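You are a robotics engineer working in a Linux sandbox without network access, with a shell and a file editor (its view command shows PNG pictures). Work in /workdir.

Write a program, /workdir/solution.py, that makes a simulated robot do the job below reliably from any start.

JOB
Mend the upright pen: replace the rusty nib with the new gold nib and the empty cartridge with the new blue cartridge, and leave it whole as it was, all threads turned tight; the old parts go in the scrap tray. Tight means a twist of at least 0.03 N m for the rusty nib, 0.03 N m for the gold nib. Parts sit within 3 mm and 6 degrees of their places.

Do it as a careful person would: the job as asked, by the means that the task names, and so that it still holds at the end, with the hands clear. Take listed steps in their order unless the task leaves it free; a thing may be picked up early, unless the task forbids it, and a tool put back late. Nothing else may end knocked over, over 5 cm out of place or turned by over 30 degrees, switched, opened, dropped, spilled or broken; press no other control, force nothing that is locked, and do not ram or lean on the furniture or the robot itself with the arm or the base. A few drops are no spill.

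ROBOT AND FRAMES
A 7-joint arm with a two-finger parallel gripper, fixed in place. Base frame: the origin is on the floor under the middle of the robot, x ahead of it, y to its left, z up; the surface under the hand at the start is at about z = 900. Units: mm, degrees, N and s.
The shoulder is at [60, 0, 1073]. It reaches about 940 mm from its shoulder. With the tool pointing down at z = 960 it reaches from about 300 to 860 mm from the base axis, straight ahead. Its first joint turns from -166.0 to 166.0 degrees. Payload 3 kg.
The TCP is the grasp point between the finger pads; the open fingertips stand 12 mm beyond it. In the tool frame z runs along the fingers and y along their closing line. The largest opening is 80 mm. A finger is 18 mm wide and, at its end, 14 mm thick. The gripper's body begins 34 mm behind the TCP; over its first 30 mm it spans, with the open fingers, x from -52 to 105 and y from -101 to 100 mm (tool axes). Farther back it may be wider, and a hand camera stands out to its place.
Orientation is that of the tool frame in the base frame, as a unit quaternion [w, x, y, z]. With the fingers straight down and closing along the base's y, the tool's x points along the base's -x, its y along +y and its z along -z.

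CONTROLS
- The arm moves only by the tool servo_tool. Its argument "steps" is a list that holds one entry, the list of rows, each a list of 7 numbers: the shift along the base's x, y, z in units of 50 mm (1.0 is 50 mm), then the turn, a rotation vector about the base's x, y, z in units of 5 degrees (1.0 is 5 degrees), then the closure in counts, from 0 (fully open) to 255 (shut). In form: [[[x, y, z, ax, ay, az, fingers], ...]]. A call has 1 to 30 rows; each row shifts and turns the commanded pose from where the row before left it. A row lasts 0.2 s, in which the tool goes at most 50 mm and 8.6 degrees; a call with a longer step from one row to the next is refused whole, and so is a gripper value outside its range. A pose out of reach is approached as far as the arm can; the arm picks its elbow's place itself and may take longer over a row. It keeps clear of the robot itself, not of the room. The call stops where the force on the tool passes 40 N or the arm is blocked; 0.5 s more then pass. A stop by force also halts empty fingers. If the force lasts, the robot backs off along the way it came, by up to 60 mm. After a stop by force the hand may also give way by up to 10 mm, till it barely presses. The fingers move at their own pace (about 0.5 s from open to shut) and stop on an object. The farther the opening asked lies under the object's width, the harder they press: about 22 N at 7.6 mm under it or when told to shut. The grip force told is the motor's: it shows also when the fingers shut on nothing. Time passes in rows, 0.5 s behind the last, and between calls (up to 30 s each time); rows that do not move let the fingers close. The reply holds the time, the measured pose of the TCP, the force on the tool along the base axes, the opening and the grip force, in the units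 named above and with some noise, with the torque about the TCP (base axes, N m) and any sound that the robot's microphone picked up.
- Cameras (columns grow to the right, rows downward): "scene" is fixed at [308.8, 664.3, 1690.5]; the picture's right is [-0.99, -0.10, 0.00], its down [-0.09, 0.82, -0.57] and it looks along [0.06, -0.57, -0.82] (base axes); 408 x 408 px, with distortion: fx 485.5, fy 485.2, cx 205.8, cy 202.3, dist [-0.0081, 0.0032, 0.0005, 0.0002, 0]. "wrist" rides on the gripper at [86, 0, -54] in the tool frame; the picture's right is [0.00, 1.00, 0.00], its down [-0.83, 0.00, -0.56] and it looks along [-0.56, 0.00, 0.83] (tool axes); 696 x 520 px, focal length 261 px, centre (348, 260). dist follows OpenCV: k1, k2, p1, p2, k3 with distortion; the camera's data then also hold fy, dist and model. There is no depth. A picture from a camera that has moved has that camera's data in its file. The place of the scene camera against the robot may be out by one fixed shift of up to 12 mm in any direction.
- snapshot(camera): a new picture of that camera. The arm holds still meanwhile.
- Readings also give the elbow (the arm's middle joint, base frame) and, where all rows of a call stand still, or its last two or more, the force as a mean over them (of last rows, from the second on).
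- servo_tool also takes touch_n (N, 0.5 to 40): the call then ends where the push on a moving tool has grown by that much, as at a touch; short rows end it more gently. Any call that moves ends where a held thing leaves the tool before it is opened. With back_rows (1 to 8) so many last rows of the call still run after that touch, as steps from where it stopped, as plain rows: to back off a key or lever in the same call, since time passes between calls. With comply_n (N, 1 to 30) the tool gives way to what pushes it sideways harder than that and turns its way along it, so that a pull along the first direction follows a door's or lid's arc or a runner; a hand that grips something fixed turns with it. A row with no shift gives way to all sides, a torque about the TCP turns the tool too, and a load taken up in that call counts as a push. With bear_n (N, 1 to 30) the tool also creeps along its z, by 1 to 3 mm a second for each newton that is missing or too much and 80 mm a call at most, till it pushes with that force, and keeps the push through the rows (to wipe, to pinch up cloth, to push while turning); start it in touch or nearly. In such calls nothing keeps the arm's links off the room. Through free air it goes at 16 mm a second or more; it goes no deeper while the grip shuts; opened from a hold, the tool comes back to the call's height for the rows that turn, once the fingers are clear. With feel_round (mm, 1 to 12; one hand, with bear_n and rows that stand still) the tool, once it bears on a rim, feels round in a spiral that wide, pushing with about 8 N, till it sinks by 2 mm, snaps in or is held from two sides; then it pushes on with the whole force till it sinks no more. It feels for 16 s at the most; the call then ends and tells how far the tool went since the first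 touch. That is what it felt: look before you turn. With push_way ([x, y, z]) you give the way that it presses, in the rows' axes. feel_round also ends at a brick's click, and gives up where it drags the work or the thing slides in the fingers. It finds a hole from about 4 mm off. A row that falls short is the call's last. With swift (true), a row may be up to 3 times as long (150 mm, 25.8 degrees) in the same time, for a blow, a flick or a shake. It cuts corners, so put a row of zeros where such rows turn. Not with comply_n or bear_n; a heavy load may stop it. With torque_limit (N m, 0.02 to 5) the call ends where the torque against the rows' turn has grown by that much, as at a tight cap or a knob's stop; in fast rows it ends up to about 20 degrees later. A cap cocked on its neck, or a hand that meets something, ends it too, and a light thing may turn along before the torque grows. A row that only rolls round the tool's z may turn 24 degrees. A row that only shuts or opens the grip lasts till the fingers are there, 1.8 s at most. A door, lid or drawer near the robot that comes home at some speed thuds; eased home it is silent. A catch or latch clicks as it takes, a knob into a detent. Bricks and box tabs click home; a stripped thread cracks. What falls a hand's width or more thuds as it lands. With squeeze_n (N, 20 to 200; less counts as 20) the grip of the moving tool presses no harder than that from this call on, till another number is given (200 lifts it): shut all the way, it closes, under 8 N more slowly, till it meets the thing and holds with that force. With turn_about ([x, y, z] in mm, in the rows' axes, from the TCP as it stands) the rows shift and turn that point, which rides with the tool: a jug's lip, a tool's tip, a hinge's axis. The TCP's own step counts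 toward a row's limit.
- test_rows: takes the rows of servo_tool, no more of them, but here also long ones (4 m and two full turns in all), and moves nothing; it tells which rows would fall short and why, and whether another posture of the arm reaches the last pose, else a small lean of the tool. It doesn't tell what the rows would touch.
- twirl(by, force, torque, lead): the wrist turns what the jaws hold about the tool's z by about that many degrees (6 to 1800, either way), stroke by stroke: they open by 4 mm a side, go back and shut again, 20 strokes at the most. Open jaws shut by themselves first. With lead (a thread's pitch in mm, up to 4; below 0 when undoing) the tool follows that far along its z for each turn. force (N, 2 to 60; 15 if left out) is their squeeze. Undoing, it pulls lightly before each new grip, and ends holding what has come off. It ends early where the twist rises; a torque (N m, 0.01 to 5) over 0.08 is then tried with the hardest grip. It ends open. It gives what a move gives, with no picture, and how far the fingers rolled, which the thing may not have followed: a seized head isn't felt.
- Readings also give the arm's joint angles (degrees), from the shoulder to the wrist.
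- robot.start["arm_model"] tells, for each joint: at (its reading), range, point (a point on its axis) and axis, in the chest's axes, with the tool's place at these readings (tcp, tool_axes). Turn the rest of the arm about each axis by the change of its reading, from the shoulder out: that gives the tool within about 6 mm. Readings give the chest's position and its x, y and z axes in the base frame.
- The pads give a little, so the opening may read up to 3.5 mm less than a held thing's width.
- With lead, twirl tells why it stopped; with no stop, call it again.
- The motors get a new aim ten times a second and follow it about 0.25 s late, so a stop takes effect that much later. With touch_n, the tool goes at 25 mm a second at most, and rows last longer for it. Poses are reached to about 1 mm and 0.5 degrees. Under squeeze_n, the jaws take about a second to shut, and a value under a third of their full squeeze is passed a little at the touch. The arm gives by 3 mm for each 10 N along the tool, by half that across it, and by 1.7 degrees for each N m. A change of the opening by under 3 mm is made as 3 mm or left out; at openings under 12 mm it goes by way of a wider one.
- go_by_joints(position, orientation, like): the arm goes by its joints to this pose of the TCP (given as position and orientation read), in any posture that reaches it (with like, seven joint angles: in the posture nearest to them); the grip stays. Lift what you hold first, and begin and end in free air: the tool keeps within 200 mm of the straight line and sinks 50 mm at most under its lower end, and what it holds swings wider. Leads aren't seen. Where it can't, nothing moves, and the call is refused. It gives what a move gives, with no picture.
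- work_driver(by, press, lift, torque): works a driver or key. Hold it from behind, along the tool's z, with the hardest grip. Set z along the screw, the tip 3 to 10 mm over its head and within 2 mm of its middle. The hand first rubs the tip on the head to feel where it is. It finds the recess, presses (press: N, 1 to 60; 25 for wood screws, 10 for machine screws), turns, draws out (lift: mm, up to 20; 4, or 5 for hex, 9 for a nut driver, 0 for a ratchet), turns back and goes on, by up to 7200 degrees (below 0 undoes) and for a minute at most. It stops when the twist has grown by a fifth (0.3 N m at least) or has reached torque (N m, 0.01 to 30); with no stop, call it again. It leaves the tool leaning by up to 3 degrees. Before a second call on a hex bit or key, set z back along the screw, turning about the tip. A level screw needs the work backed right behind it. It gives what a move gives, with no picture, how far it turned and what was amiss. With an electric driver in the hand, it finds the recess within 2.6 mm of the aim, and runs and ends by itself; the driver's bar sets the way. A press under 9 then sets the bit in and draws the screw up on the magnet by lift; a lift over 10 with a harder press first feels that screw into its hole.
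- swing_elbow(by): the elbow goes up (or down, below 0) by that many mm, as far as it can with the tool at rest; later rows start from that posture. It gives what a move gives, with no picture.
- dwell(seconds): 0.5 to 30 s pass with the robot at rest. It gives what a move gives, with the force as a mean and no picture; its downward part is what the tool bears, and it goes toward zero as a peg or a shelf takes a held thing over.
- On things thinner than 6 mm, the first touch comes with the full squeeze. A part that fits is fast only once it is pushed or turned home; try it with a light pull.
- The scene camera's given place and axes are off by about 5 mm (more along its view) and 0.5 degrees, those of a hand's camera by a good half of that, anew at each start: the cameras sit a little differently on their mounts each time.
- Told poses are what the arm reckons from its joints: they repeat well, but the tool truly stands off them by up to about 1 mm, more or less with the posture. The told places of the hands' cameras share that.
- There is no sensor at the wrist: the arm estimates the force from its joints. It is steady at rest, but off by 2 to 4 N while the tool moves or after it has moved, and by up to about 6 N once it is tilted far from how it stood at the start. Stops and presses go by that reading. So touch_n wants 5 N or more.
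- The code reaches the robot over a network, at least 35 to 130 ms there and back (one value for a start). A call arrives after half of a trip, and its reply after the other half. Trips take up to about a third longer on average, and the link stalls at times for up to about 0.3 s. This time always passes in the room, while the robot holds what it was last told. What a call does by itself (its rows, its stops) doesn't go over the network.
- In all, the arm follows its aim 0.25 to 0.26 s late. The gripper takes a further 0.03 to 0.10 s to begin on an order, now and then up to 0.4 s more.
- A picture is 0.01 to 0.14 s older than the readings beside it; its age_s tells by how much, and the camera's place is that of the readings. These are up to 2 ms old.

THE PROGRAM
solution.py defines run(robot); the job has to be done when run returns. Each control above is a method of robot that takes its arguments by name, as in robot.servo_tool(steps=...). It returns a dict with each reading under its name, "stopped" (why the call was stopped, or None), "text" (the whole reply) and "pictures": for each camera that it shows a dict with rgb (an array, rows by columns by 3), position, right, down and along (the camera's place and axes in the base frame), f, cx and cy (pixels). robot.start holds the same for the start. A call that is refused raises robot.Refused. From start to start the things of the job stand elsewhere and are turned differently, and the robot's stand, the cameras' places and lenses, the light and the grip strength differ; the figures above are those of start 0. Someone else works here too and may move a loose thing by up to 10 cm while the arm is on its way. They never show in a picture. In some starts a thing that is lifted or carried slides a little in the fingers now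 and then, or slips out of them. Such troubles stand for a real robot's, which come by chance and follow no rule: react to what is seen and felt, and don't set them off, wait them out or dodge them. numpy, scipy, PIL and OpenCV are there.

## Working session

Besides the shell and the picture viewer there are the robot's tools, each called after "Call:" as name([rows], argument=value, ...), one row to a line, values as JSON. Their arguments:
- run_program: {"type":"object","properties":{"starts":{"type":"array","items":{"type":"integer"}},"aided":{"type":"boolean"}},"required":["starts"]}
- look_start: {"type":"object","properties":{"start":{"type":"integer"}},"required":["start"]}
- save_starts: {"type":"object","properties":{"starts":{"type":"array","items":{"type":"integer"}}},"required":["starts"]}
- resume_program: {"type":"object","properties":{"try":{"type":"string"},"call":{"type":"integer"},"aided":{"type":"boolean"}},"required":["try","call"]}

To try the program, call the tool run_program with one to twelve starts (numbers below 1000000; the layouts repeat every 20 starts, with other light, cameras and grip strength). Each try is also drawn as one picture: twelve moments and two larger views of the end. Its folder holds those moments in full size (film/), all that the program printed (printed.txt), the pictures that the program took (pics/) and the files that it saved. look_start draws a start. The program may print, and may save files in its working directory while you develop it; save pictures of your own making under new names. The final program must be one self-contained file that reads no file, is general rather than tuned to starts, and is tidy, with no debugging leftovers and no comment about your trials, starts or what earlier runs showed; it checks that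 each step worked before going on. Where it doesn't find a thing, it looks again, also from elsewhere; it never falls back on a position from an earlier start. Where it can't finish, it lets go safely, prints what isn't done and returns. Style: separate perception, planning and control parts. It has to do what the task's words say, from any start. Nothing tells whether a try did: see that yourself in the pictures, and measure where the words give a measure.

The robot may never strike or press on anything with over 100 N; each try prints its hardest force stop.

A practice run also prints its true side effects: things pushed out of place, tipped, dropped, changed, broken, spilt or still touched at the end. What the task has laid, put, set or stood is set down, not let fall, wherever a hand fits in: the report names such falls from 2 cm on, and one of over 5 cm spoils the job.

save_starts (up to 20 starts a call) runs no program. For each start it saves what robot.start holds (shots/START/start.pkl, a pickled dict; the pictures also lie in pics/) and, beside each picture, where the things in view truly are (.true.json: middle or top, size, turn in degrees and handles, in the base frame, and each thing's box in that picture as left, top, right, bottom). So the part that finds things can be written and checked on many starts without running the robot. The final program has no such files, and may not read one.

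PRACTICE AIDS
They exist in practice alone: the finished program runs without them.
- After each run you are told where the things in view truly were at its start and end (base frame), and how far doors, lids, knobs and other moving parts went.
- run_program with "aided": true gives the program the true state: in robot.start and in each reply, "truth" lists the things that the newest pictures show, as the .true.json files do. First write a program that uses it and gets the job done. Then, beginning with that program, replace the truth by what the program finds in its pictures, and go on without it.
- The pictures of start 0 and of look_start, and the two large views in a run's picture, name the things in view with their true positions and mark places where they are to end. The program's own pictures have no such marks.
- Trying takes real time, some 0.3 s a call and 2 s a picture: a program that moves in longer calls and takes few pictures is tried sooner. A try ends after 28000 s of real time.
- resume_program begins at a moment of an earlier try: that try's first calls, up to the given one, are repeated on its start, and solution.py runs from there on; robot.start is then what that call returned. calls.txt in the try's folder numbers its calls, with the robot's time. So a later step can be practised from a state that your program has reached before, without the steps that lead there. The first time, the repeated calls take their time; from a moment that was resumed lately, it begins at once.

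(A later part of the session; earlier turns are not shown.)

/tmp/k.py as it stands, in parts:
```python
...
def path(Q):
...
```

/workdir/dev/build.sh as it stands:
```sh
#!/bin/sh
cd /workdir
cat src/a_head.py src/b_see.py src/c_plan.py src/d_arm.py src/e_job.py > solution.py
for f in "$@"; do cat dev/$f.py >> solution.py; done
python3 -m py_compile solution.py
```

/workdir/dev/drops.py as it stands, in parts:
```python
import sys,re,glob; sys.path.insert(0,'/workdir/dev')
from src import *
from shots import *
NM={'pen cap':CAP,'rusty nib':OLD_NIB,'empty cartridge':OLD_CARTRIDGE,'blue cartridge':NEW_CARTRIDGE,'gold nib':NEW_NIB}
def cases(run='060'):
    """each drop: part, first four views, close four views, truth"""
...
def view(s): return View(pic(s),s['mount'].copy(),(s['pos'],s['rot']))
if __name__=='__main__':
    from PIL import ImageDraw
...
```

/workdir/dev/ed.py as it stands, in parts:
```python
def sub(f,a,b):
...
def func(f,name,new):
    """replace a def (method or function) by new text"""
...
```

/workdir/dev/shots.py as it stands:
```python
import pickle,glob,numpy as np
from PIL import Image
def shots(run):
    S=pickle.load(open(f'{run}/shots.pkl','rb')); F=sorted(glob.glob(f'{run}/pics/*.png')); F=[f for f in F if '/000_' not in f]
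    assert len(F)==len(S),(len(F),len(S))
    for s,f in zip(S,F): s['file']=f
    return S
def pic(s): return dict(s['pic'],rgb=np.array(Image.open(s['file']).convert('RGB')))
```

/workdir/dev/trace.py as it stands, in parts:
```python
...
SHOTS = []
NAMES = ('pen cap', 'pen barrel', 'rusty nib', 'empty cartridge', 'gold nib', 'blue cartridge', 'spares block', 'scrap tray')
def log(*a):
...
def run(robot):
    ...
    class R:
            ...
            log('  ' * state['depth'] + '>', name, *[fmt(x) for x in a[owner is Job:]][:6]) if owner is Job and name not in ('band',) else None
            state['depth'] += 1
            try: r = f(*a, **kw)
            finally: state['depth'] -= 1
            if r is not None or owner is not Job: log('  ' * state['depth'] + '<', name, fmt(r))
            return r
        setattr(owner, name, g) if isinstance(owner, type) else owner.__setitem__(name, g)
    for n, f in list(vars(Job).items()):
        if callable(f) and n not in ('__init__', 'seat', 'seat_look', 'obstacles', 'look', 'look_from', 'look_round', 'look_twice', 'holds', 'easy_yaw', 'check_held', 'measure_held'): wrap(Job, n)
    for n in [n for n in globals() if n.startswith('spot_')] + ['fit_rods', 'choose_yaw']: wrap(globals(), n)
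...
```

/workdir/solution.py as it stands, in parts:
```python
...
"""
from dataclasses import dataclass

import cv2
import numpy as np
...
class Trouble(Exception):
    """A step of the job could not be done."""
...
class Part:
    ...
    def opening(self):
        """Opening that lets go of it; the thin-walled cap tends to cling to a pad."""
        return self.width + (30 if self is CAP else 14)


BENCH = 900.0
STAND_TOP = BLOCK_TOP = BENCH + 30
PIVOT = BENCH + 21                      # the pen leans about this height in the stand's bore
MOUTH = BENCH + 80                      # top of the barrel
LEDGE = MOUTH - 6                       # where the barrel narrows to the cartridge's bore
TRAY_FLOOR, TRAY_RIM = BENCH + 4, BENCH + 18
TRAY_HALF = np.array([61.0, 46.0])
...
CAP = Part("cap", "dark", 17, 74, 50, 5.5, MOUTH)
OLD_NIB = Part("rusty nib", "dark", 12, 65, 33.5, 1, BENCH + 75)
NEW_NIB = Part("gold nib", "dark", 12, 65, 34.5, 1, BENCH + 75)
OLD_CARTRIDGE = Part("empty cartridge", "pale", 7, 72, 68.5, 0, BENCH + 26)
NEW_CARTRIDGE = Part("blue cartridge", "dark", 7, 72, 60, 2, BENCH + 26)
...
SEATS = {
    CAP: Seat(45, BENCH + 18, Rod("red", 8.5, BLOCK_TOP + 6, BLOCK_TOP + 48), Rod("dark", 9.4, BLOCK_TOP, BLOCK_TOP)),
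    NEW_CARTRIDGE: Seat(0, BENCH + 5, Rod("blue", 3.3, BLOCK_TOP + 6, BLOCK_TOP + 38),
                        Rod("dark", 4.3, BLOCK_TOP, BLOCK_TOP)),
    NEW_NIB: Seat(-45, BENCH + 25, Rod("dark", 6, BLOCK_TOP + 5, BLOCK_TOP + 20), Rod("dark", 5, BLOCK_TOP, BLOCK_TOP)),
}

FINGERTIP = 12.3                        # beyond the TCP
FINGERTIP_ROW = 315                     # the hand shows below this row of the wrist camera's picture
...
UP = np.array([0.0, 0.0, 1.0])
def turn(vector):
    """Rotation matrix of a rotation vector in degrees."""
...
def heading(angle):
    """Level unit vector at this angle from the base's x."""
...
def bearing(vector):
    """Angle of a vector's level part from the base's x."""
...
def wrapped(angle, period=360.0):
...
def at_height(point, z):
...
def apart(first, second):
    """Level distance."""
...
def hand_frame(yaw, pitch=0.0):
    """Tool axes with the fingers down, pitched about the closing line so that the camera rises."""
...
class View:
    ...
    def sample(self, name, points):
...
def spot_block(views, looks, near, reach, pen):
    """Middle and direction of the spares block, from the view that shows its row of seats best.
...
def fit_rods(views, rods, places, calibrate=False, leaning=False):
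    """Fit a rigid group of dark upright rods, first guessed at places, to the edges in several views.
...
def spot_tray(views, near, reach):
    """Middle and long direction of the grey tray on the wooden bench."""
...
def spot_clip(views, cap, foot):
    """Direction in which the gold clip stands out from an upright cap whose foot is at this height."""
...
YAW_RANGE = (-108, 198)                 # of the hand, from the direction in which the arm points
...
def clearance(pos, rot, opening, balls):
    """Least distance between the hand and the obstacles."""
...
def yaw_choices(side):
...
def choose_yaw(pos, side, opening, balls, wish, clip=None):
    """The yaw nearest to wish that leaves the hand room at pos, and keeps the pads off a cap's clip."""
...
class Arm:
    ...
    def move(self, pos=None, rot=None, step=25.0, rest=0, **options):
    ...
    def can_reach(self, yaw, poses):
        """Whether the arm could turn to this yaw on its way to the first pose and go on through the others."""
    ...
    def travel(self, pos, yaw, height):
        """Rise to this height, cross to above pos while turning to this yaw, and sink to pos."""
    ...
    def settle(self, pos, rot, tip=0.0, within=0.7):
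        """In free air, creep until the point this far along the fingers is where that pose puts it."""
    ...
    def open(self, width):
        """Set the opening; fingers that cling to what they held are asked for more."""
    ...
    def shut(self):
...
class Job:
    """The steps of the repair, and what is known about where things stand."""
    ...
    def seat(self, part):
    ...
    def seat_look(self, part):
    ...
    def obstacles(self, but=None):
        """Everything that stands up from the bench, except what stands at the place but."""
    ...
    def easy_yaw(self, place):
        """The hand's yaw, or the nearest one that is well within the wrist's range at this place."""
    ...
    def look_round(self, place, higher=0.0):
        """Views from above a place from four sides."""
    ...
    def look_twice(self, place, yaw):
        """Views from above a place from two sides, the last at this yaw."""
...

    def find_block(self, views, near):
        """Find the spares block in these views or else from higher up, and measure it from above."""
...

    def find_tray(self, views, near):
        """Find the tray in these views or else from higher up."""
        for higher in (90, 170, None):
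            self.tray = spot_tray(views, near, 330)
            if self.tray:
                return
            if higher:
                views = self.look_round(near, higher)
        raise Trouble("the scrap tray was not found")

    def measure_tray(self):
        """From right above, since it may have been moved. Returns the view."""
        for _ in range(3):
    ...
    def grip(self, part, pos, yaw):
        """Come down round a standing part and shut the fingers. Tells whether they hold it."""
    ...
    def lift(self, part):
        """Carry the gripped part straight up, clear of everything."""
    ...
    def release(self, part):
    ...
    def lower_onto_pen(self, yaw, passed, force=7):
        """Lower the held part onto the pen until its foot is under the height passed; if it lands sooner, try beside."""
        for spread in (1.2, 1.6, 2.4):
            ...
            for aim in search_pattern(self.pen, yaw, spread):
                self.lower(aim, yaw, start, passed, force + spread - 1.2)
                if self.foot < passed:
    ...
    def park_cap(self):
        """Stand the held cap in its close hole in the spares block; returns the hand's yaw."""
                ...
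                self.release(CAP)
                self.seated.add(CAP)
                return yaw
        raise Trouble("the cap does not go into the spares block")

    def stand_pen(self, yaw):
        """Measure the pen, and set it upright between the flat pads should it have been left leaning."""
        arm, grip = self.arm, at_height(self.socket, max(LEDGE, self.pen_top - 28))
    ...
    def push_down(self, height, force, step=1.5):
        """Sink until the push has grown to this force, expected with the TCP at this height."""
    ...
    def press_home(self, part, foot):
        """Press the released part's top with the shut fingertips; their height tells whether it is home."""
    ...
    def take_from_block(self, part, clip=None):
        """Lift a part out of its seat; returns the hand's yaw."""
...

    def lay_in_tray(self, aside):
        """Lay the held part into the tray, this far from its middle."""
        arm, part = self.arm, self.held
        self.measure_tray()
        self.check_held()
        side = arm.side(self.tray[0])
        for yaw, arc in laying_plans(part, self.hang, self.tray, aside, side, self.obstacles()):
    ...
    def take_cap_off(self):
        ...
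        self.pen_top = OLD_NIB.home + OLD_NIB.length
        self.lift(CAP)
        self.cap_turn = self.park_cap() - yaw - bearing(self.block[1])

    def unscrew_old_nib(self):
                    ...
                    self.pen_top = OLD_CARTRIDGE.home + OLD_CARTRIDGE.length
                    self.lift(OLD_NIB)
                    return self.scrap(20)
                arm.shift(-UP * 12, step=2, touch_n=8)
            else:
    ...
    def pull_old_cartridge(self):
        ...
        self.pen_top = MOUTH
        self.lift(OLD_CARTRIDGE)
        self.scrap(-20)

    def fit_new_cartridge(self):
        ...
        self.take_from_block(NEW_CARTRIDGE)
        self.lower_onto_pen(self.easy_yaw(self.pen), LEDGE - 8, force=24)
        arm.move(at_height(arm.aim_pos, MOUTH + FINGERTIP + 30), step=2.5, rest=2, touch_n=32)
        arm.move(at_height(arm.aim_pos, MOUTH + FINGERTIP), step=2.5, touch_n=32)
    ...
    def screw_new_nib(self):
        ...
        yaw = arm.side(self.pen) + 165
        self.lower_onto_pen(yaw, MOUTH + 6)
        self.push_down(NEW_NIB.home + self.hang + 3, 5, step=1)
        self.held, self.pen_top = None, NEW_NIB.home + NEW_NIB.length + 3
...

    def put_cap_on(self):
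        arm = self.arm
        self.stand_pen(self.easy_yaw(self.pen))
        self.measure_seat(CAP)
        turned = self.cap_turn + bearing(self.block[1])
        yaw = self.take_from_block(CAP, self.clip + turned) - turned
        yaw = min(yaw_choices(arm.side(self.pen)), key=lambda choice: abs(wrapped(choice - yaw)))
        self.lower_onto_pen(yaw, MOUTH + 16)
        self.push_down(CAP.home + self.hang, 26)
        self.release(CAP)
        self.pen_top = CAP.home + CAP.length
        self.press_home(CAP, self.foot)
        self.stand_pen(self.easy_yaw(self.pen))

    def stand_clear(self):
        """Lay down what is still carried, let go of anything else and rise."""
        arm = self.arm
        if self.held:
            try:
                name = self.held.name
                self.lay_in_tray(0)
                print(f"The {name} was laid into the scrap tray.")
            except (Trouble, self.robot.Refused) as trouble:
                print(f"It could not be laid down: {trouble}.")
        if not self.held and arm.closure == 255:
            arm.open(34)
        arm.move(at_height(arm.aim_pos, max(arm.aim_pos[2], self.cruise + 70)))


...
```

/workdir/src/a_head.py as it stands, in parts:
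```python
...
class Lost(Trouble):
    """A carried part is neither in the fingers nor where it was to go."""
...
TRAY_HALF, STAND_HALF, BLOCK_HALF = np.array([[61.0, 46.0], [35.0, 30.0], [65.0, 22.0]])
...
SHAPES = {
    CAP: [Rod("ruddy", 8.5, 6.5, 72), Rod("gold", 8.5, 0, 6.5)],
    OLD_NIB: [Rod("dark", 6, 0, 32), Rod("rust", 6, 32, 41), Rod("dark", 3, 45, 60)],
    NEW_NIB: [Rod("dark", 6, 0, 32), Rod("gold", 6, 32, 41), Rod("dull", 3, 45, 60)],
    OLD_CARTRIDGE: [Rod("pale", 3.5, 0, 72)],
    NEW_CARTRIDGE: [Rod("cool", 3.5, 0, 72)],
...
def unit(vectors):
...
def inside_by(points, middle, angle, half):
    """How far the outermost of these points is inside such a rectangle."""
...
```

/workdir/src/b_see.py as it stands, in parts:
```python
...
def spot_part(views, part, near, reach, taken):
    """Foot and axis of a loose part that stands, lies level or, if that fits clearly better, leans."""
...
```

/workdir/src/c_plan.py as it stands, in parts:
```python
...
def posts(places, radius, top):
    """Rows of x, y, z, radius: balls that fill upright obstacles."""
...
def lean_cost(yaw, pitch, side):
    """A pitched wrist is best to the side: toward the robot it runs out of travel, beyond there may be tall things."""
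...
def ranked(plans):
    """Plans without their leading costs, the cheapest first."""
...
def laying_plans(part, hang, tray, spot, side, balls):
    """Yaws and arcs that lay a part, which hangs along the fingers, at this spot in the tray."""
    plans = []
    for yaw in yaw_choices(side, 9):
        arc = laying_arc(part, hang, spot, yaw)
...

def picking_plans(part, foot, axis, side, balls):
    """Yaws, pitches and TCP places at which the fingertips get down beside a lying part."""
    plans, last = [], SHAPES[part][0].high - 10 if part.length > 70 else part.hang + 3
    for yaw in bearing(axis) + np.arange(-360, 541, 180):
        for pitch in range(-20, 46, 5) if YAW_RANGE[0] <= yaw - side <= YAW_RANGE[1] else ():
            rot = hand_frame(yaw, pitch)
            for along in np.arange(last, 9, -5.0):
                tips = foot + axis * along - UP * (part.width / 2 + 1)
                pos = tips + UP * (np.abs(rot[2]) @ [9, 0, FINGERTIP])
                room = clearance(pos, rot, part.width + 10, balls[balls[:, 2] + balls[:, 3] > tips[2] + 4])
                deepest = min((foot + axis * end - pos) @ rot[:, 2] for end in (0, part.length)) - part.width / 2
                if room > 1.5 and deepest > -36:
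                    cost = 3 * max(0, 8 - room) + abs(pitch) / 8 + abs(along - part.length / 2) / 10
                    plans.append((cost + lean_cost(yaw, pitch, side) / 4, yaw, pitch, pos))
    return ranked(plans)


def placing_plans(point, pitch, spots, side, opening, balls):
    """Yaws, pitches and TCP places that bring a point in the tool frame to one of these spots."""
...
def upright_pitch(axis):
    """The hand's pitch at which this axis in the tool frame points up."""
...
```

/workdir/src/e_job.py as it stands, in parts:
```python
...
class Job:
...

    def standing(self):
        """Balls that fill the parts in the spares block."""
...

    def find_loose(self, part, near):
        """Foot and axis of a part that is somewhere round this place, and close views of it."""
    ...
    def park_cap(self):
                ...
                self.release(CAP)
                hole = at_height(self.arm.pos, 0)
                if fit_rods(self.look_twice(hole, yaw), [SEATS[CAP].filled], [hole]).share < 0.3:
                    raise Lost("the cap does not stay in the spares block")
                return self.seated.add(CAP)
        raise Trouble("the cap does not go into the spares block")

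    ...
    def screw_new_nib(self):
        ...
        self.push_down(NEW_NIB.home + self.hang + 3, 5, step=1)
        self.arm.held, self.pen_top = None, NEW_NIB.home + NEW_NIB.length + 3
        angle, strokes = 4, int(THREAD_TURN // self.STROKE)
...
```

```bash
cd /workdir; cat > /tmp/ej2.py <<'E'
import sys; sys.path.insert(0,'/workdir/dev')
from ed import *
A,B,C,D,J=['src/%s.py'%n for n in ('a_head','b_see','c_plan','d_arm','e_job')]
sub(A,'''FINGERTIP = 12.3 ''','''TRAY_SPOTS = {OLD_NIB: 20, OLD_CARTRIDGE: -20}                      # along the tray
BLOCK_SPOTS = np.array([[23, 0, 0], [-23, 0, 0], [0, 13, 0], [0, -13, 0]])      # flat places between the seats

FINGERTIP = 12.3 ''')
sub(C,'''    """Yaws and arcs that lay a part, which hangs along the fingers, at this spot in the tray."""
    plans = []
''','''    """Yaws and arcs that lay a part, which hangs along the fingers, at this spot in the tray."""
    plans, balls = [], balls[balls[:, 2] > TRAY_RIM]
''')
func(C,'picking_plans','''
def picking_plans(part, foot, axis, side, balls):
    """Yaws, pitches and TCP places at which the fingertips get down beside a part, however it lies."""
    yaws = yaw_choices(side, 18) if axis[2] == 1 else bearing(axis) + np.arange(-360, 541, 180)
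    plans = []
    for yaw, pitch, along in product(yaws, range(-20, 46, 5), np.arange(min(part.hang, 60) + 3, 9, -5)):
        rot, tips = hand_frame(yaw, pitch), foot + axis * along - UP * (part.width / 2 + 1)
        pos = tips + UP * (np.abs(rot[2]) @ [9, 0, FINGERTIP])
        deepest = ((foot + np.outer([0, part.length], axis) - pos) @ rot[:, 2]).min() - part.width / 2
        if YAW_RANGE[0] <= yaw - side <= YAW_RANGE[1] and deepest > -36:
            room = clearance(pos, rot, part.width + 10, balls[balls[:, 2] + balls[:, 3] > tips[2] + 4])
            if room > 1.5:
                cost = 3 * max(0, 8 - room) + abs(pitch) / 8 + abs(along - part.length / 2) / 10
                plans.append((cost + lean_cost(yaw, pitch, side) / 4, yaw, pitch, pos))
    return ranked(plans)
''')
sub(A,'''from dataclasses import dataclass
''','''from dataclasses import dataclass
from itertools import product
''')
func(J,'find_block','''
    def block_looks(self):
        return [(SEATS[part].along, self.seat_look(part)) for part in SEATS]

    def measure_block(self, near):
        """From right above. Tells whether the block is there, with its seats filled as they should be."""
        views, looks = self.look_round(near), self.block_looks()
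        rough = spot_block(views, looks, near, 80, self.pen)
        for way in (rough[1], -rough[1]) if rough else ():
            fit = fit_rods(views, [rod for _, rod in looks], [rough[0] + way * along for along, _ in looks], True)
            if fit.share > 0.5:
                self.block = fit.places[1], heading(bearing(fit.places[0] - fit.places[1]))
                return True
        return False

    def find_block(self, views, near):
        """Find the spares block in these views or else from higher up."""
        for higher in (90, 170, None):
            rough = spot_block(views, self.block_looks(), near, 330, self.pen)
            if rough and self.measure_block(rough[0]):
                return
            if higher:
                views = self.look_round(near, higher)
        raise Trouble("the spares block was not found")
''')
func(J,'find_tray','''
    def find_tray(self, views, near):
        """Find the tray in these views or else from higher up."""
        for higher in (90, 170, None):
            tray = spot_tray(views, near, 330)
            if tray:
                self.tray = tray
                return
            if higher:
                views = self.look_round(near, higher)
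        raise Trouble("the scrap tray was not found")
''')
func(J,'find_loose','''
    def spot_loose(self, views, part, near, reach):
        return spot_part(views, part, near, reach, np.vstack([posts([self.pen], 10, MOUTH + 4), *self.standing()]))

    def find_loose(self, part, near):
        """Foot and axis of a part that is somewhere round this place, and close views of it."""
        for place, higher in (near, 60), (near, 170), (self.block[0], 60), (self.tray[0], 60), (self.pen, 170):
            pose = self.spot_loose(self.look_round(place, higher), part, place, 190 + higher)
            for _ in range(3):
                if pose is None:
                    break
                rough = part.ends(*pose)
                views = self.look_round(rough.mean(axis=0), max(0, rough[:, 2].max() + 35 - self.cruise))
                pose = self.spot_loose(views, part, rough.mean(axis=0), 60)
                if pose and apart(part.ends(*pose).mean(axis=0), rough.mean(axis=0)) < 15:
                    return *resting(views, part, *pose), views
        raise Trouble(f"the {part.name} got lost and was not found again")

    def lies_in_tray(self, part):
        self.measure_tray()
        middle, angle = self.tray
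        pose = self.spot_loose(self.look_twice(middle, self.easy_yaw(middle)), part, middle, 80)
        if pose is None or inside_by(part.ends(*pose), middle, angle, TRAY_HALF) < -3:
            return False
        self.scrapped.append(np.column_stack([np.linspace(*part.ends(*pose), 12), [part.width / 2] * 12]))
        return True
''')
sub(A,'''        return self.width + (30 if self is CAP else 14)
''','''        return self.width + (30 if self is CAP else 14)

    def ends(self, foot, axis):
        return np.array([foot, foot + axis * self.length])
''')
sub(C,'(foot + np.outer([0, part.length], axis) - pos)','(part.ends(foot, axis) - pos)')
func(B,'neck_up','''
def resting(views, part, foot, axis):
    """A spotted pose made good: a standing foot is on a known level, and a cartridge's narrow neck is its top."""
    def width(view, along):
        line = foot + axis * along + unit(np.cross(axis, view.origin - foot)) * np.arange(-5, 5.1, 0.25)[:, None]
        shown = view.sample(SHAPES[part][0].colour, line)
        return np.count_nonzero(shown > (min(shown[0], shown[-1]) + shown.max()) / 2)

    def narrowing(end, inward):
        return np.median([width(view, end + inward * (7 + by)) - width(view, end + inward * by)
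                          for view in views for by in (1, 2, 3, 4)])

    if axis[2] == 1:
        return next((at_height(foot, level) for level in (BENCH, BLOCK_TOP) if abs(foot[2] - level) < 10), foot), axis
    if part in (OLD_CARTRIDGE, NEW_CARTRIDGE) and axis[2] < 0.5 and narrowing(0, 1) > narrowing(part.length, -1):
        return foot + axis * part.length, -axis
    return foot, axis
''')
sub(J,'''                hole = at_height(self.arm.pos, 0)
                if fit_rods(self.look_twice(hole, yaw), [SEATS[CAP].filled], [hole]).share < 0.3:
                    raise Lost("the cap does not stay in the spares block")
                return self.seated.add(CAP)
''','''                self.seated.add(CAP)
                if self.measure_block(self.block[0]):
                    return
                self.seated.remove(CAP)
                raise Lost("the cap does not stand in the spares block")
''')
sub(J,'force + spread - 1.2','force')
sub(J,'''        """Lower the held part onto the pen until its foot is under the height passed; if it lands sooner, try beside."""''',
'''        """Lower the held part onto the pen until its foot is under this height; if it lands sooner, try beside."""''')
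sub(J,'''    def lay_in_tray(self, aside):
        """Lay the held part into the tray, this far from its middle."""
        arm, part = self.arm, self.arm.held
        self.measure_tray()
        spot = self.tray[0] + heading(self.tray[1]) * aside
''','''    def lay_in_tray(self):
        """Lay the held part into the tray."""
        arm, part = self.arm, self.arm.held
        self.measure_tray()
        spot = self.tray_spot(part)
''')
sub(J,'''    def standing(self):''','''    def tray_spot(self, part):
        middle, angle = self.tray
        return at_height(middle, TRAY_FLOOR + part.width / 2) + heading(angle) * TRAY_SPOTS.get(part, 0)

    def standing(self):''')
func(J,'scrap','''
    def scrap(self, part):
        """Lift the gripped part and lay it into the tray; the repair goes on even if it stays lost."""
        def deliver():
            if self.arm.held:
                self.lay_in_tray()
            if not self.lies_in_tray(part):
                raise Lost(f"the {part.name} is not in the scrap tray")

        try:
            self.carry(part, deliver)
        except Trouble as trouble:
            if self.arm.held:
                raise
            if not self.lies_in_tray(part):
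                print(f"Not done: scrapping the {part.name}, since {trouble}.")

    # ---- parts that get lost ----

    def carry(self, part, deliver):
        """Lift the gripped part and deliver it; whenever it gets lost on the way, take it up and begin again."""
        for take in [self.lift] + [self.retrieve] * 5:
            try:
                take(part)
                return deliver()
            except Lost as lost:
                print(f"Looking again: {lost}.")
        raise Trouble(f"the {part.name} got lost too often")

    def retrieve(self, part):
        """End up holding a lost part as usual; scrap that lies is laid into the tray at once."""
        arm, near = self.arm, self.arm.pos
        for _ in range(6):
            foot, axis, views = self.find_loose(part, near)
            if axis[2] == 1 and self.take_standing(part, foot, views):
                return self.lift(part)
            near = self.set_right(part, foot, axis)
            if part in TRAY_SPOTS and apart(near, self.tray_spot(part)) < 1:
                return
        raise Trouble(f"the {part.name} could not be taken up again")

    def take_standing(self, part, foot, views):
        """Grip a free-standing part from above, if the hand has room. Tells whether it is held."""
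        pos = foot + UP * part.hang
        clip = spot_clip(views, at_height(foot, 0), foot[2]) if part is CAP else None
        try:
            yaw = choose_yaw(pos, self.arm.side(foot), part.width + 14, self.obstacles(but=foot), self.arm.yaw, clip)
        except Trouble:
            return False
        self.clip_turn = 0 if clip is None else clip - yaw
        return self.grip(part, pos, yaw)

    def reaches(self, yaw, pitch, pos):
        over, rot = at_height(pos, self.cruise), hand_frame(yaw, pitch)
        return self.arm.can_reach(yaw, [(over, hand_frame(yaw)), (over, rot), (pos - UP * 8, rot)])

    def put_down_plans(self, part, foot, axis):
        """For a part with this foot and axis in the tool frame: scrap may lie in the tray, else it stands on the block."""
        (middle, way), balls, pitch = self.block, self.obstacles(), upright_pitch(axis)
        if part in TRAY_SPOTS:
            spot, point = self.tray_spot(part), part.ends(foot, axis).mean(axis=0)
            yield from placing_plans(point, wrapped(pitch + 90, 180), [spot], self.arm.side(spot), part.opening, balls)
        spots = [spot for spot in at_height(middle, BLOCK_TOP) + BLOCK_SPOTS @ turn(UP * bearing(way)).T
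                 if all(apart(spot, self.seat(other)) > part.width / 2 + SEATS[other].empty.radius + 3 for other in SEATS)]
        if abs(pitch) < 92:
            yield from placing_plans(foot, pitch, spots, self.arm.side(middle), part.opening, balls)

    def set_right(self, part, foot, axis):
        """Pick a part up as it lies and put it down properly. Returns where to look for it then."""
        arm = self.arm
        for pick in picking_plans(part, foot, axis, arm.side(foot), self.obstacles(but=foot if axis[2] == 1 else None)):
            rot = hand_frame(*pick[:2])
            plans = islice(self.put_down_plans(part, (foot - pick[2]) @ rot, axis @ rot), 4)
            put = next((plan for plan in plans if self.reaches(*plan)), None)
            if put and self.reaches(*pick):
                break
        else:
            raise Trouble(f"the hand has no room where the {part.name} lies")
        arm.open(part.width + 10)
        self.sink(*pick, 12)
        if arm.pos[2] > pick[2][2] + 5:
            return foot
        arm.shut()
        if not -2.5 < arm.width - part.width < 5:
            self.release(part)
            return foot
        arm.held, self.hang = part, part.length
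        arm.move(at_height(arm.aim_pos, self.cruise), step=12)
        self.sink(*put[:2], put[2] - UP * 8, 6)
        self.release(part)
        arm.move(at_height(arm.aim_pos, self.cruise), step=12)
        return self.tray_spot(part) if apart(arm.pos, self.tray[0]) < 60 else arm.pos

    def sink(self, yaw, pitch, pos, force):
        """Come down toward pos with a pitched hand, until it meets with this force."""
        arm = self.arm
        arm.travel(at_height(pos, self.cruise), yaw, self.cruise, pitch)
        if arm.move(pos + UP * 20, step=5, touch_n=12):
            arm.settle(pos + UP * 20, hand_frame(yaw, pitch))
            arm.move(pos, step=2, touch_n=force)
''')
sub(A,'import product','import islice, product')
sub(J,'''        self.lift(CAP)
        self.cap_turn = self.park_cap() - yaw - bearing(self.block[1])
''','''        self.carry(CAP, self.park_cap)
''')
sub(J,'''                    self.lift(OLD_NIB)
                    return self.scrap(20)
''','''                    return self.scrap(OLD_NIB)
''')
sub(J,'''        self.lift(OLD_CARTRIDGE)
        self.scrap(-20)
''','''        self.scrap(OLD_CARTRIDGE)
''')
sub(J,'''        self.lower_onto_pen(self.easy_yaw(self.pen), LEDGE - 8, force=24)
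''','''        self.carry(NEW_CARTRIDGE, lambda: self.lower_onto_pen(self.easy_yaw(self.pen), LEDGE - 8, force=24))
''')
sub(J,'''        self.lower_onto_pen(yaw, MOUTH + 6)
''','''        self.carry(NEW_NIB, lambda: self.lower_onto_pen(yaw, MOUTH + 6))
''')
sub(J,'''        self.arm.held, self.pen_top = None''','''        arm.held, self.pen_top = None''')
func(J,'put_cap_on','''
    def put_cap_on(self):
        def deliver():
            yaw = min(yaw_choices(self.arm.side(self.pen)),
                      key=lambda choice: abs(wrapped(choice + self.clip_turn - self.clip)))
            self.lower_onto_pen(yaw, MOUTH + 16)

        self.stand_pen(self.easy_yaw(self.pen))
        self.take_from_block(CAP)
        self.carry(CAP, deliver)
        self.push_down(CAP.home + self.hang, 26)
        self.release(CAP)
        self.pen_top = CAP.home + CAP.length
        self.press_home(CAP, self.foot)
        self.stand_pen(self.easy_yaw(self.pen))
''')
func(J,'stand_clear','''
    def stand_clear(self):
        """Lay down what is still carried, let go of anything else and rise."""
        arm, part = self.arm, self.arm.held
        if part:
            try:
                self.lay_in_tray()
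                print(f"The {part.name} was laid into the scrap tray.")
            except (Trouble, self.robot.Refused) as trouble:
                print(f"The {part.name} could not be laid down: {trouble}.")
        if not arm.held and arm.closure == 255:
            arm.open(34)
        arm.move(at_height(arm.aim_pos, max(arm.aim_pos[2], self.cruise + 70)))
''')
sub('dev/trace.py',"'check_held', 'measure_held')","'check_held', 'measure_held', 'standing', 'tray_spot', 'block_looks', 'put_down_plans', 'reaches', 'spot_loose')")
s=open('/workdir/dev/trace.py').read().replace('j.held','j.arm.held'); open('/workdir/dev/trace.py','w').write(s)
E
python3 /tmp/ej2.py; sh dev/build.sh
cat > dev/t7.py <<'E'
import sys; sys.path.insert(0,'/workdir/dev')
from drops import cases
import pickle,time,collections,numpy as np
sys.path.insert(0,'/workdir'); import solution as S
from solution import *
class FA:
    yaw=60.; held=None
    def side(s,p): return bearing(p-np.array([60,0,0]))
def job(c,part):
    j=Job.__new__(Job); j.arm=FA(); T=c['T']; j.pen=j.socket=c['far'][0]['pen']; j.stand=90 if j.pen[0]>300 else 135
    A={}
    for s in c['S']:
        for t in s['truth']:
            if 'centre' in t and 'goal' not in t['name']: A.setdefault(t['name'],t)
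    j.block=at_height(A['spares block']['centre'],0),heading(A['spares block']['yaw']); j.tray=at_height(A['scrap tray']['centre'],0),A['scrap tray']['yaw']; j.scrapped=[]
    j.seated,j.pen_top={'cap':({NEW_NIB,NEW_CARTRIDGE},1040),'rusty nib':({CAP,NEW_NIB,NEW_CARTRIDGE},998),'empty cartridge':({CAP,NEW_NIB,NEW_CARTRIDGE},980),'blue cartridge':({CAP,NEW_NIB},980),'gold nib':({CAP},998)}[part.name]
    return j
def test(j,part,foot,axis):
    if axis[2]==1:
        try: choose_yaw(foot+UP*part.hang,j.arm.side(foot),part.width+14,j.obstacles(but=foot),60); return 'std'
        except Trouble: pass
    P=picking_plans(part,foot,axis,j.arm.side(foot),j.obstacles(but=foot if axis[2]==1 else None))
    for pick in P:
        rot=hand_frame(*pick[:2]); put=next(j.put_down_plans(part,(foot-pick[2])@rot,axis@rot),None)
        if put: return 'ok %d>%d'%(pick[1],put[1])
    return 'noput' if P else 'nopick'
def scatter(j,part,rng):
    """a level pose on the bench near the way that the part is carried"""
    a,b=(j.pen,j.tray[0]) if part in TRAY_SPOTS else (j.pen,j.seat(part))
    balls=j.obstacles()
    while True:
        m=a+(b-a)*rng.uniform(0,1)+np.r_[rng.normal(0,35,2),0]; ax=heading(rng.uniform(0,360)); foot=at_height(m,900+part.width/2)-ax*part.length/2
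        pts=np.linspace(*part.ends(foot,ax),15)
        if inside_by(m[None],*j.tray,TRAY_HALF)>0 or inside_by(m[None],j.block[0],bearing(j.block[1]),BLOCK_HALF)>0 or apart(m,j.pen)<35: continue
        if (np.linalg.norm(pts[:,None]-balls[:,:3],axis=2)-balls[:,3]).min()>part.width/2-1: return foot,ax
if __name__=='__main__':
    from multiprocessing import Pool
    C=cases()
    def go(i):
        c=C[i]; part=[p for p in SHAPES if p.name==c['part'].name][0]; j=job(c,part); rng=np.random.default_rng(i)
        return part.name,[test(j,part,*scatter(j,part,rng)).split()[0] for _ in range(4)]
    t0=time.time(); R=collections.defaultdict(collections.Counter)
    for n,r in Pool(2).map(go,range(len(C))): R[n].update(r)
    print(dict(R),time.time()-t0)
E
OMP_NUM_THREADS=1 python3 dev/t7.py
```

```text
{'cap': Counter({'nopick': 17, 'noput': 12, 'ok': 3}), 'rusty nib': Counter({'nopick': 17, 'ok': 15}), 'empty cartridge': Counter({'ok': 18, 'nopick': 14}), 'blue cartridge': Counter({'nopick': 14, 'ok': 9, 'noput': 9}), 'gold nib': Counter({'nopick': 20, 'ok': 7, 'noput': 5})} 14.541775703430176
```

```bash
cd /workdir && wc -l src/*.py && cat src/a_head.py && cat src/c_plan.py
```

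```text
  172 src/a_head.py
  336 src/b_see.py
  115 src/c_plan.py
  166 src/d_arm.py
  632 src/e_job.py
 1421 total
"""Mend the upright pen: new cartridge and gold nib in, the old ones into the scrap tray.

Units are mm, degrees, N and N m. Positions are in the robot's base frame unless a name says "tool".
The barrel stands loosely in its stand, so whenever a part has to be pulled or turned against it,
the hand leans the pen until the barrel binds in the stand's bore.
"""
from dataclasses import dataclass
from itertools import islice, product

import cv2
import numpy as np
from scipy.ndimage import map_coordinates
from scipy.optimize import least_squares
from scipy.spatial import KDTree
from scipy.spatial.transform import Rotation


class Trouble(Exception):
    """A step of the job could not be done."""


class Lost(Trouble):
    """A carried part is neither in the fingers nor where it was to go."""


# ---------------------------------------------------------------------------------------------
# Sizes of the things
# ---------------------------------------------------------------------------------------------

@dataclass(frozen=True)
class Rod:
    """A stretch of a round thing as the camera sees it; with no length, the rim of a hole."""
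    colour: str
    radius: float
    low: float
    high: float


@dataclass(frozen=True)
class Part:
    """A part of the pen. It is gripped at hang above its foot, and its colour ends at trim above its foot.

    home is the foot's height in the pen.
    """
    name: str
    colour: str
    width: float
    length: float
    hang: float
    trim: float
    home: float

    @property
    def opening(self):
        """Opening that lets go of it; the thin-walled cap tends to cling to a pad."""
        return self.width + (30 if self is CAP else 14)

    def ends(self, foot, axis):
        return np.array([foot, foot + axis * self.length])


BENCH = 900.0
STAND_TOP = BLOCK_TOP = BENCH + 30
PIVOT = BENCH + 21                      # the pen leans about this height in the stand's bore
MOUTH = BENCH + 80                      # top of the barrel
LEDGE = MOUTH - 6                       # where the barrel narrows to the cartridge's bore
TRAY_FLOOR, TRAY_RIM = BENCH + 4, BENCH + 18
TRAY_HALF, STAND_HALF, BLOCK_HALF = np.array([[61.0, 46.0], [35.0, 30.0], [65.0, 22.0]])
THREAD_TURN = 1080.0                    # from the nib's first catch to its seat

CAP = Part("cap", "dark", 17, 74, 50, 5.5, MOUTH)
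OLD_NIB = Part("rusty nib", "dark", 12, 65, 33.5, 1, BENCH + 75)
NEW_NIB = Part("gold nib", "dark", 12, 65, 34.5, 1, BENCH + 75)
OLD_CARTRIDGE = Part("empty cartridge", "pale", 7, 72, 68.5, 0, BENCH + 26)
NEW_CARTRIDGE = Part("blue cartridge", "dark", 7, 72, 60, 2, BENCH + 26)

# How a loose part looks from its foot up, and the stretch whose colour tells it from the others.
SHAPES = {
    CAP: [Rod("ruddy", 8.5, 6.5, 72), Rod("gold", 8.5, 0, 6.5)],
    OLD_NIB: [Rod("dark", 6, 0, 32), Rod("rust", 6, 32, 41), Rod("dark", 3, 45, 60)],
    NEW_NIB: [Rod("dark", 6, 0, 32), Rod("gold", 6, 32, 41), Rod("dull", 3, 45, 60)],
    OLD_CARTRIDGE: [Rod("pale", 3.5, 0, 72)],
    NEW_CARTRIDGE: [Rod("cool", 3.5, 0, 72)],
}
MARKS = {CAP: ("red", 50), OLD_NIB: ("rust", 36.5), NEW_NIB: ("gold", 36.5), OLD_CARTRIDGE: ("pale", 36),
         NEW_CARTRIDGE: ("blue", 46)}

CAPPED_PEN = Rod("red", 8.5, MOUTH + 8, MOUTH + 62)
BARREL = Rod("red", 7.1, STAND_TOP + 11, STAND_TOP + 37)


@dataclass(frozen=True)
class Seat:
    """A hole in the spares block, this far along it, and how it looks with and without its part."""
    along: float
    floor: float
    filled: Rod
    empty: Rod


SEATS = {
    CAP: Seat(45, BENCH + 18, Rod("red", 8.5, BLOCK_TOP + 6, BLOCK_TOP + 48), Rod("dark", 9.4, BLOCK_TOP, BLOCK_TOP)),
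    NEW_CARTRIDGE: Seat(0, BENCH + 5, Rod("blue", 3.3, BLOCK_TOP + 6, BLOCK_TOP + 38),
                        Rod("dark", 4.3, BLOCK_TOP, BLOCK_TOP)),
    NEW_NIB: Seat(-45, BENCH + 25, Rod("dark", 6, BLOCK_TOP + 5, BLOCK_TOP + 20), Rod("dark", 5, BLOCK_TOP, BLOCK_TOP)),
}

TRAY_SPOTS = {OLD_NIB: 20, OLD_CARTRIDGE: -20}                      # along the tray
BLOCK_SPOTS = np.array([[23, 0, 0], [-23, 0, 0], [0, 13, 0], [0, -13, 0]])      # flat places between the seats

FINGERTIP = 12.3                        # beyond the TCP
FINGERTIP_ROW = 315                     # the hand shows below this row of the wrist camera's picture


# ---------------------------------------------------------------------------------------------
# Geometry
# ---------------------------------------------------------------------------------------------

UP = np.array([0.0, 0.0, 1.0])


def turn(vector):
    """Rotation matrix of a rotation vector in degrees."""
    return Rotation.from_rotvec(np.asarray(vector, float), degrees=True).as_matrix()


def turn_between(first, second):
    """Rotation vector in degrees, about the base axes, that takes one orientation to another."""
    return Rotation.from_matrix(second @ first.T).as_rotvec(degrees=True)


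def heading(angle):
    """Level unit vector at this angle from the base's x."""
    return np.array([np.cos(np.radians(angle)), np.sin(np.radians(angle)), 0.0])


def bearing(vector):
    """Angle of a vector's level part from the base's x."""
    return float(np.degrees(np.arctan2(vector[1], vector[0])))


def wrapped(angle, period=360.0):
    return (angle + period / 2) % period - period / 2


def at_height(point, z):
    return np.array([point[0], point[1], z], float)


def apart(first, second):
    """Level distance."""
    return np.linalg.norm((first - second)[..., :2], axis=-1)


def unit(vectors):
    return vectors / (np.linalg.norm(vectors, axis=-1, keepdims=True) + 1e-9)


def perimeter(middle, angle, half, count=20):
    """Points round a level rectangle whose first side runs at this angle."""
    sides = [(end, step) for end in (-1, 1) for step in np.linspace(-1, 1, count)]
    return middle + np.column_stack([np.vstack([sides, np.fliplr(sides)]) * half, [0] * 4 * count]) @ turn(UP * angle).T


def inside_by(points, middle, angle, half):
    """How far the outermost of these points is inside such a rectangle."""
    return (half - np.abs((points - middle) @ turn(UP * angle))[:, :2]).min()


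def hand_frame(yaw, pitch=0.0):
    """Tool axes with the fingers down, pitched about the closing line so that the camera rises."""
    return turn(UP * yaw) @ turn([0, pitch, 0]) @ np.diag([-1.0, 1.0, -1.0])


# ---------------------------------------------------------------------------------------------
# Planning
# ---------------------------------------------------------------------------------------------

YAW_RANGE = (-108, 198)                 # of the hand, from the direction in which the arm points
LAY_PITCH = 45.0
HAND_BODY = np.array([[[-34, -101, -120], [34, 101, -34]],          # palm
                      [[-52, -26, -120], [105, 26, -34]],           # camera mount
                      [[70, -26, -110], [126, 26, -52]],            # camera
                      [[-75, -110, -300], [75, 110, -120]]])        # wrist


def posts(places, radius, top):
    """Rows of x, y, z, radius: balls that fill upright obstacles."""
    heights = np.arange(top - radius, BENCH, -6.0)
    return np.array([[place[0], place[1], z, radius] for place in places for z in heights])


def clearance(pos, rot, opening, balls):
    """Least distance of the hand from the obstacles, and of its body from the bench."""
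    reach = opening / 2
    fingers = [[[-10, -reach - 15, -12], [10, reach + 15, FINGERTIP]], [[-12, -reach - 24, -34], [12, reach + 24, -12]]]
    boxes = np.vstack([fingers, HAND_BODY])
    local = ((balls[:, :3] - pos) @ rot)[:, None]
    outside = np.maximum(np.maximum(boxes[:, 0] - local, local - boxes[:, 1]), 0)
    lowest = pos[2] + (HAND_BODY * rot[2]).min(axis=1).sum(axis=1).min()
    return float((np.linalg.norm(outside, axis=2) - balls[:, 3:]).min(initial=lowest - BENCH))


def yaw_choices(side, step=3.0):
    return side + np.arange(YAW_RANGE[0], YAW_RANGE[1] + 1, step)


def choose_yaw(pos, side, opening, balls, wish, clip=None):
    """The yaw nearest to wish that leaves the hand room at pos, and keeps the pads off a cap's clip."""
    def cost(yaw):
        room = clearance(pos, hand_frame(yaw), opening, balls)
        on_clip = 0 if clip is None else max(0, abs(wrapped(yaw - clip, 180)) - 25)
        return 3 * max(0, 14 - room) + 30 * max(0, 4 - room) + 2 * on_clip + abs(yaw - wish) / 30

    yaw = min(yaw_choices(side), key=cost)
    if clearance(pos, hand_frame(yaw), opening, balls) <= 0:
        raise Trouble("the hand has no room where it has to work")
    return yaw


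def search_pattern(place, yaw, spread):
    """A place and six round it, first along the pads, which do not centre what they hold."""
    return [place] + [place + heading(yaw + angle) * spread for angle in (0, 180, 60, 240, 120, 300)]


def lean_cost(yaw, pitch, side):
    """A pitched wrist is best to the side: toward the robot it runs out of travel, beyond there may be tall things."""
    outward = np.cos(np.radians(yaw - side)) * pitch / LAY_PITCH
    return max(12 * outward, -40 * outward)


def ranked(plans):
    """Plans without their leading costs, the cheapest first."""
    return [plan[1:] for plan in sorted(plans, key=lambda plan: plan[0])]


def laying_arc(part, hang, middle, yaw):
    """TCP places from where the slanting part's foot meets the tray's floor to where it nearly lies."""
    foot = at_height(middle, TRAY_FLOOR + part.width / 2) - heading(yaw) * part.length / 2
    flattest = np.degrees(np.arcsin(min(26 / hang, np.sin(np.radians(LAY_PITCH)))))
    slopes = np.radians(np.linspace(90 - LAY_PITCH, flattest, 8))
    return [foot + hang * (heading(yaw) * np.cos(slope) + UP * np.sin(slope)) for slope in slopes]


def laying_plans(part, hang, tray, spot, side, balls):
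    """Yaws and arcs that lay a part, which hangs along the fingers, at this spot in the tray."""
    plans, balls = [], balls[balls[:, 2] > TRAY_RIM]
    for yaw in yaw_choices(side, 9):
        arc = laying_arc(part, hang, spot, yaw)
        inside = inside_by(spot + np.outer([-1, 1], heading(yaw)) * (part.length / 2 + part.width), *tray, TRAY_HALF)
        room = min(clearance(pos, hand_frame(yaw, LAY_PITCH), part.opening, balls) for pos in (arc[0], arc[-1]))
        if inside > 0 and room > 8:
            plans.append((max(0, 25 - room) + max(0, 8 - inside) + lean_cost(yaw, LAY_PITCH, side), yaw, arc))
    return ranked(plans)


def picking_plans(part, foot, axis, side, balls):
    """Yaws, pitches and TCP places at which the fingertips get down beside a part, however it lies."""
    yaws = yaw_choices(side, 18) if axis[2] == 1 else bearing(axis) + np.arange(-360, 541, 180)
    plans = []
    for yaw, pitch, along in product(yaws, range(-20, 46, 5), np.arange(min(part.hang, 60) + 3, 9, -5)):
        rot, tips = hand_frame(yaw, pitch), foot + axis * along - UP * (part.width / 2 + 1)
        pos = tips + UP * (np.abs(rot[2]) @ [9, 0, FINGERTIP])
        deepest = ((part.ends(foot, axis) - pos) @ rot[:, 2]).min() - part.width / 2
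        if YAW_RANGE[0] <= yaw - side <= YAW_RANGE[1] and deepest > -36:
            room = clearance(pos, rot, part.width + 10, balls[balls[:, 2] + balls[:, 3] > tips[2] + 4])
            if room > 1.5:
                cost = 3 * max(0, 8 - room) + abs(pitch) / 8 + abs(along - part.length / 2) / 10
                plans.append((cost + lean_cost(yaw, pitch, side) / 4, yaw, pitch, pos))
    return ranked(plans)


def placing_plans(point, pitch, spots, side, opening, balls):
    """Yaws, pitches and TCP places that bring a point in the tool frame to one of these spots."""
    plans = []
    for yaw in yaw_choices(side, 9):
        rot = hand_frame(yaw, pitch)
        for spot in spots:
            room = clearance(spot - rot @ point, rot, opening, balls)
            if room > 4:
                plans.append((max(0, 15 - room) + lean_cost(yaw, pitch, side), yaw, pitch, spot - rot @ point))
    return ranked(plans)


def upright_pitch(axis):
    """The hand's pitch at which this axis in the tool frame points up."""
    return float(np.degrees(np.arctan2(axis[0], -axis[2])))
```

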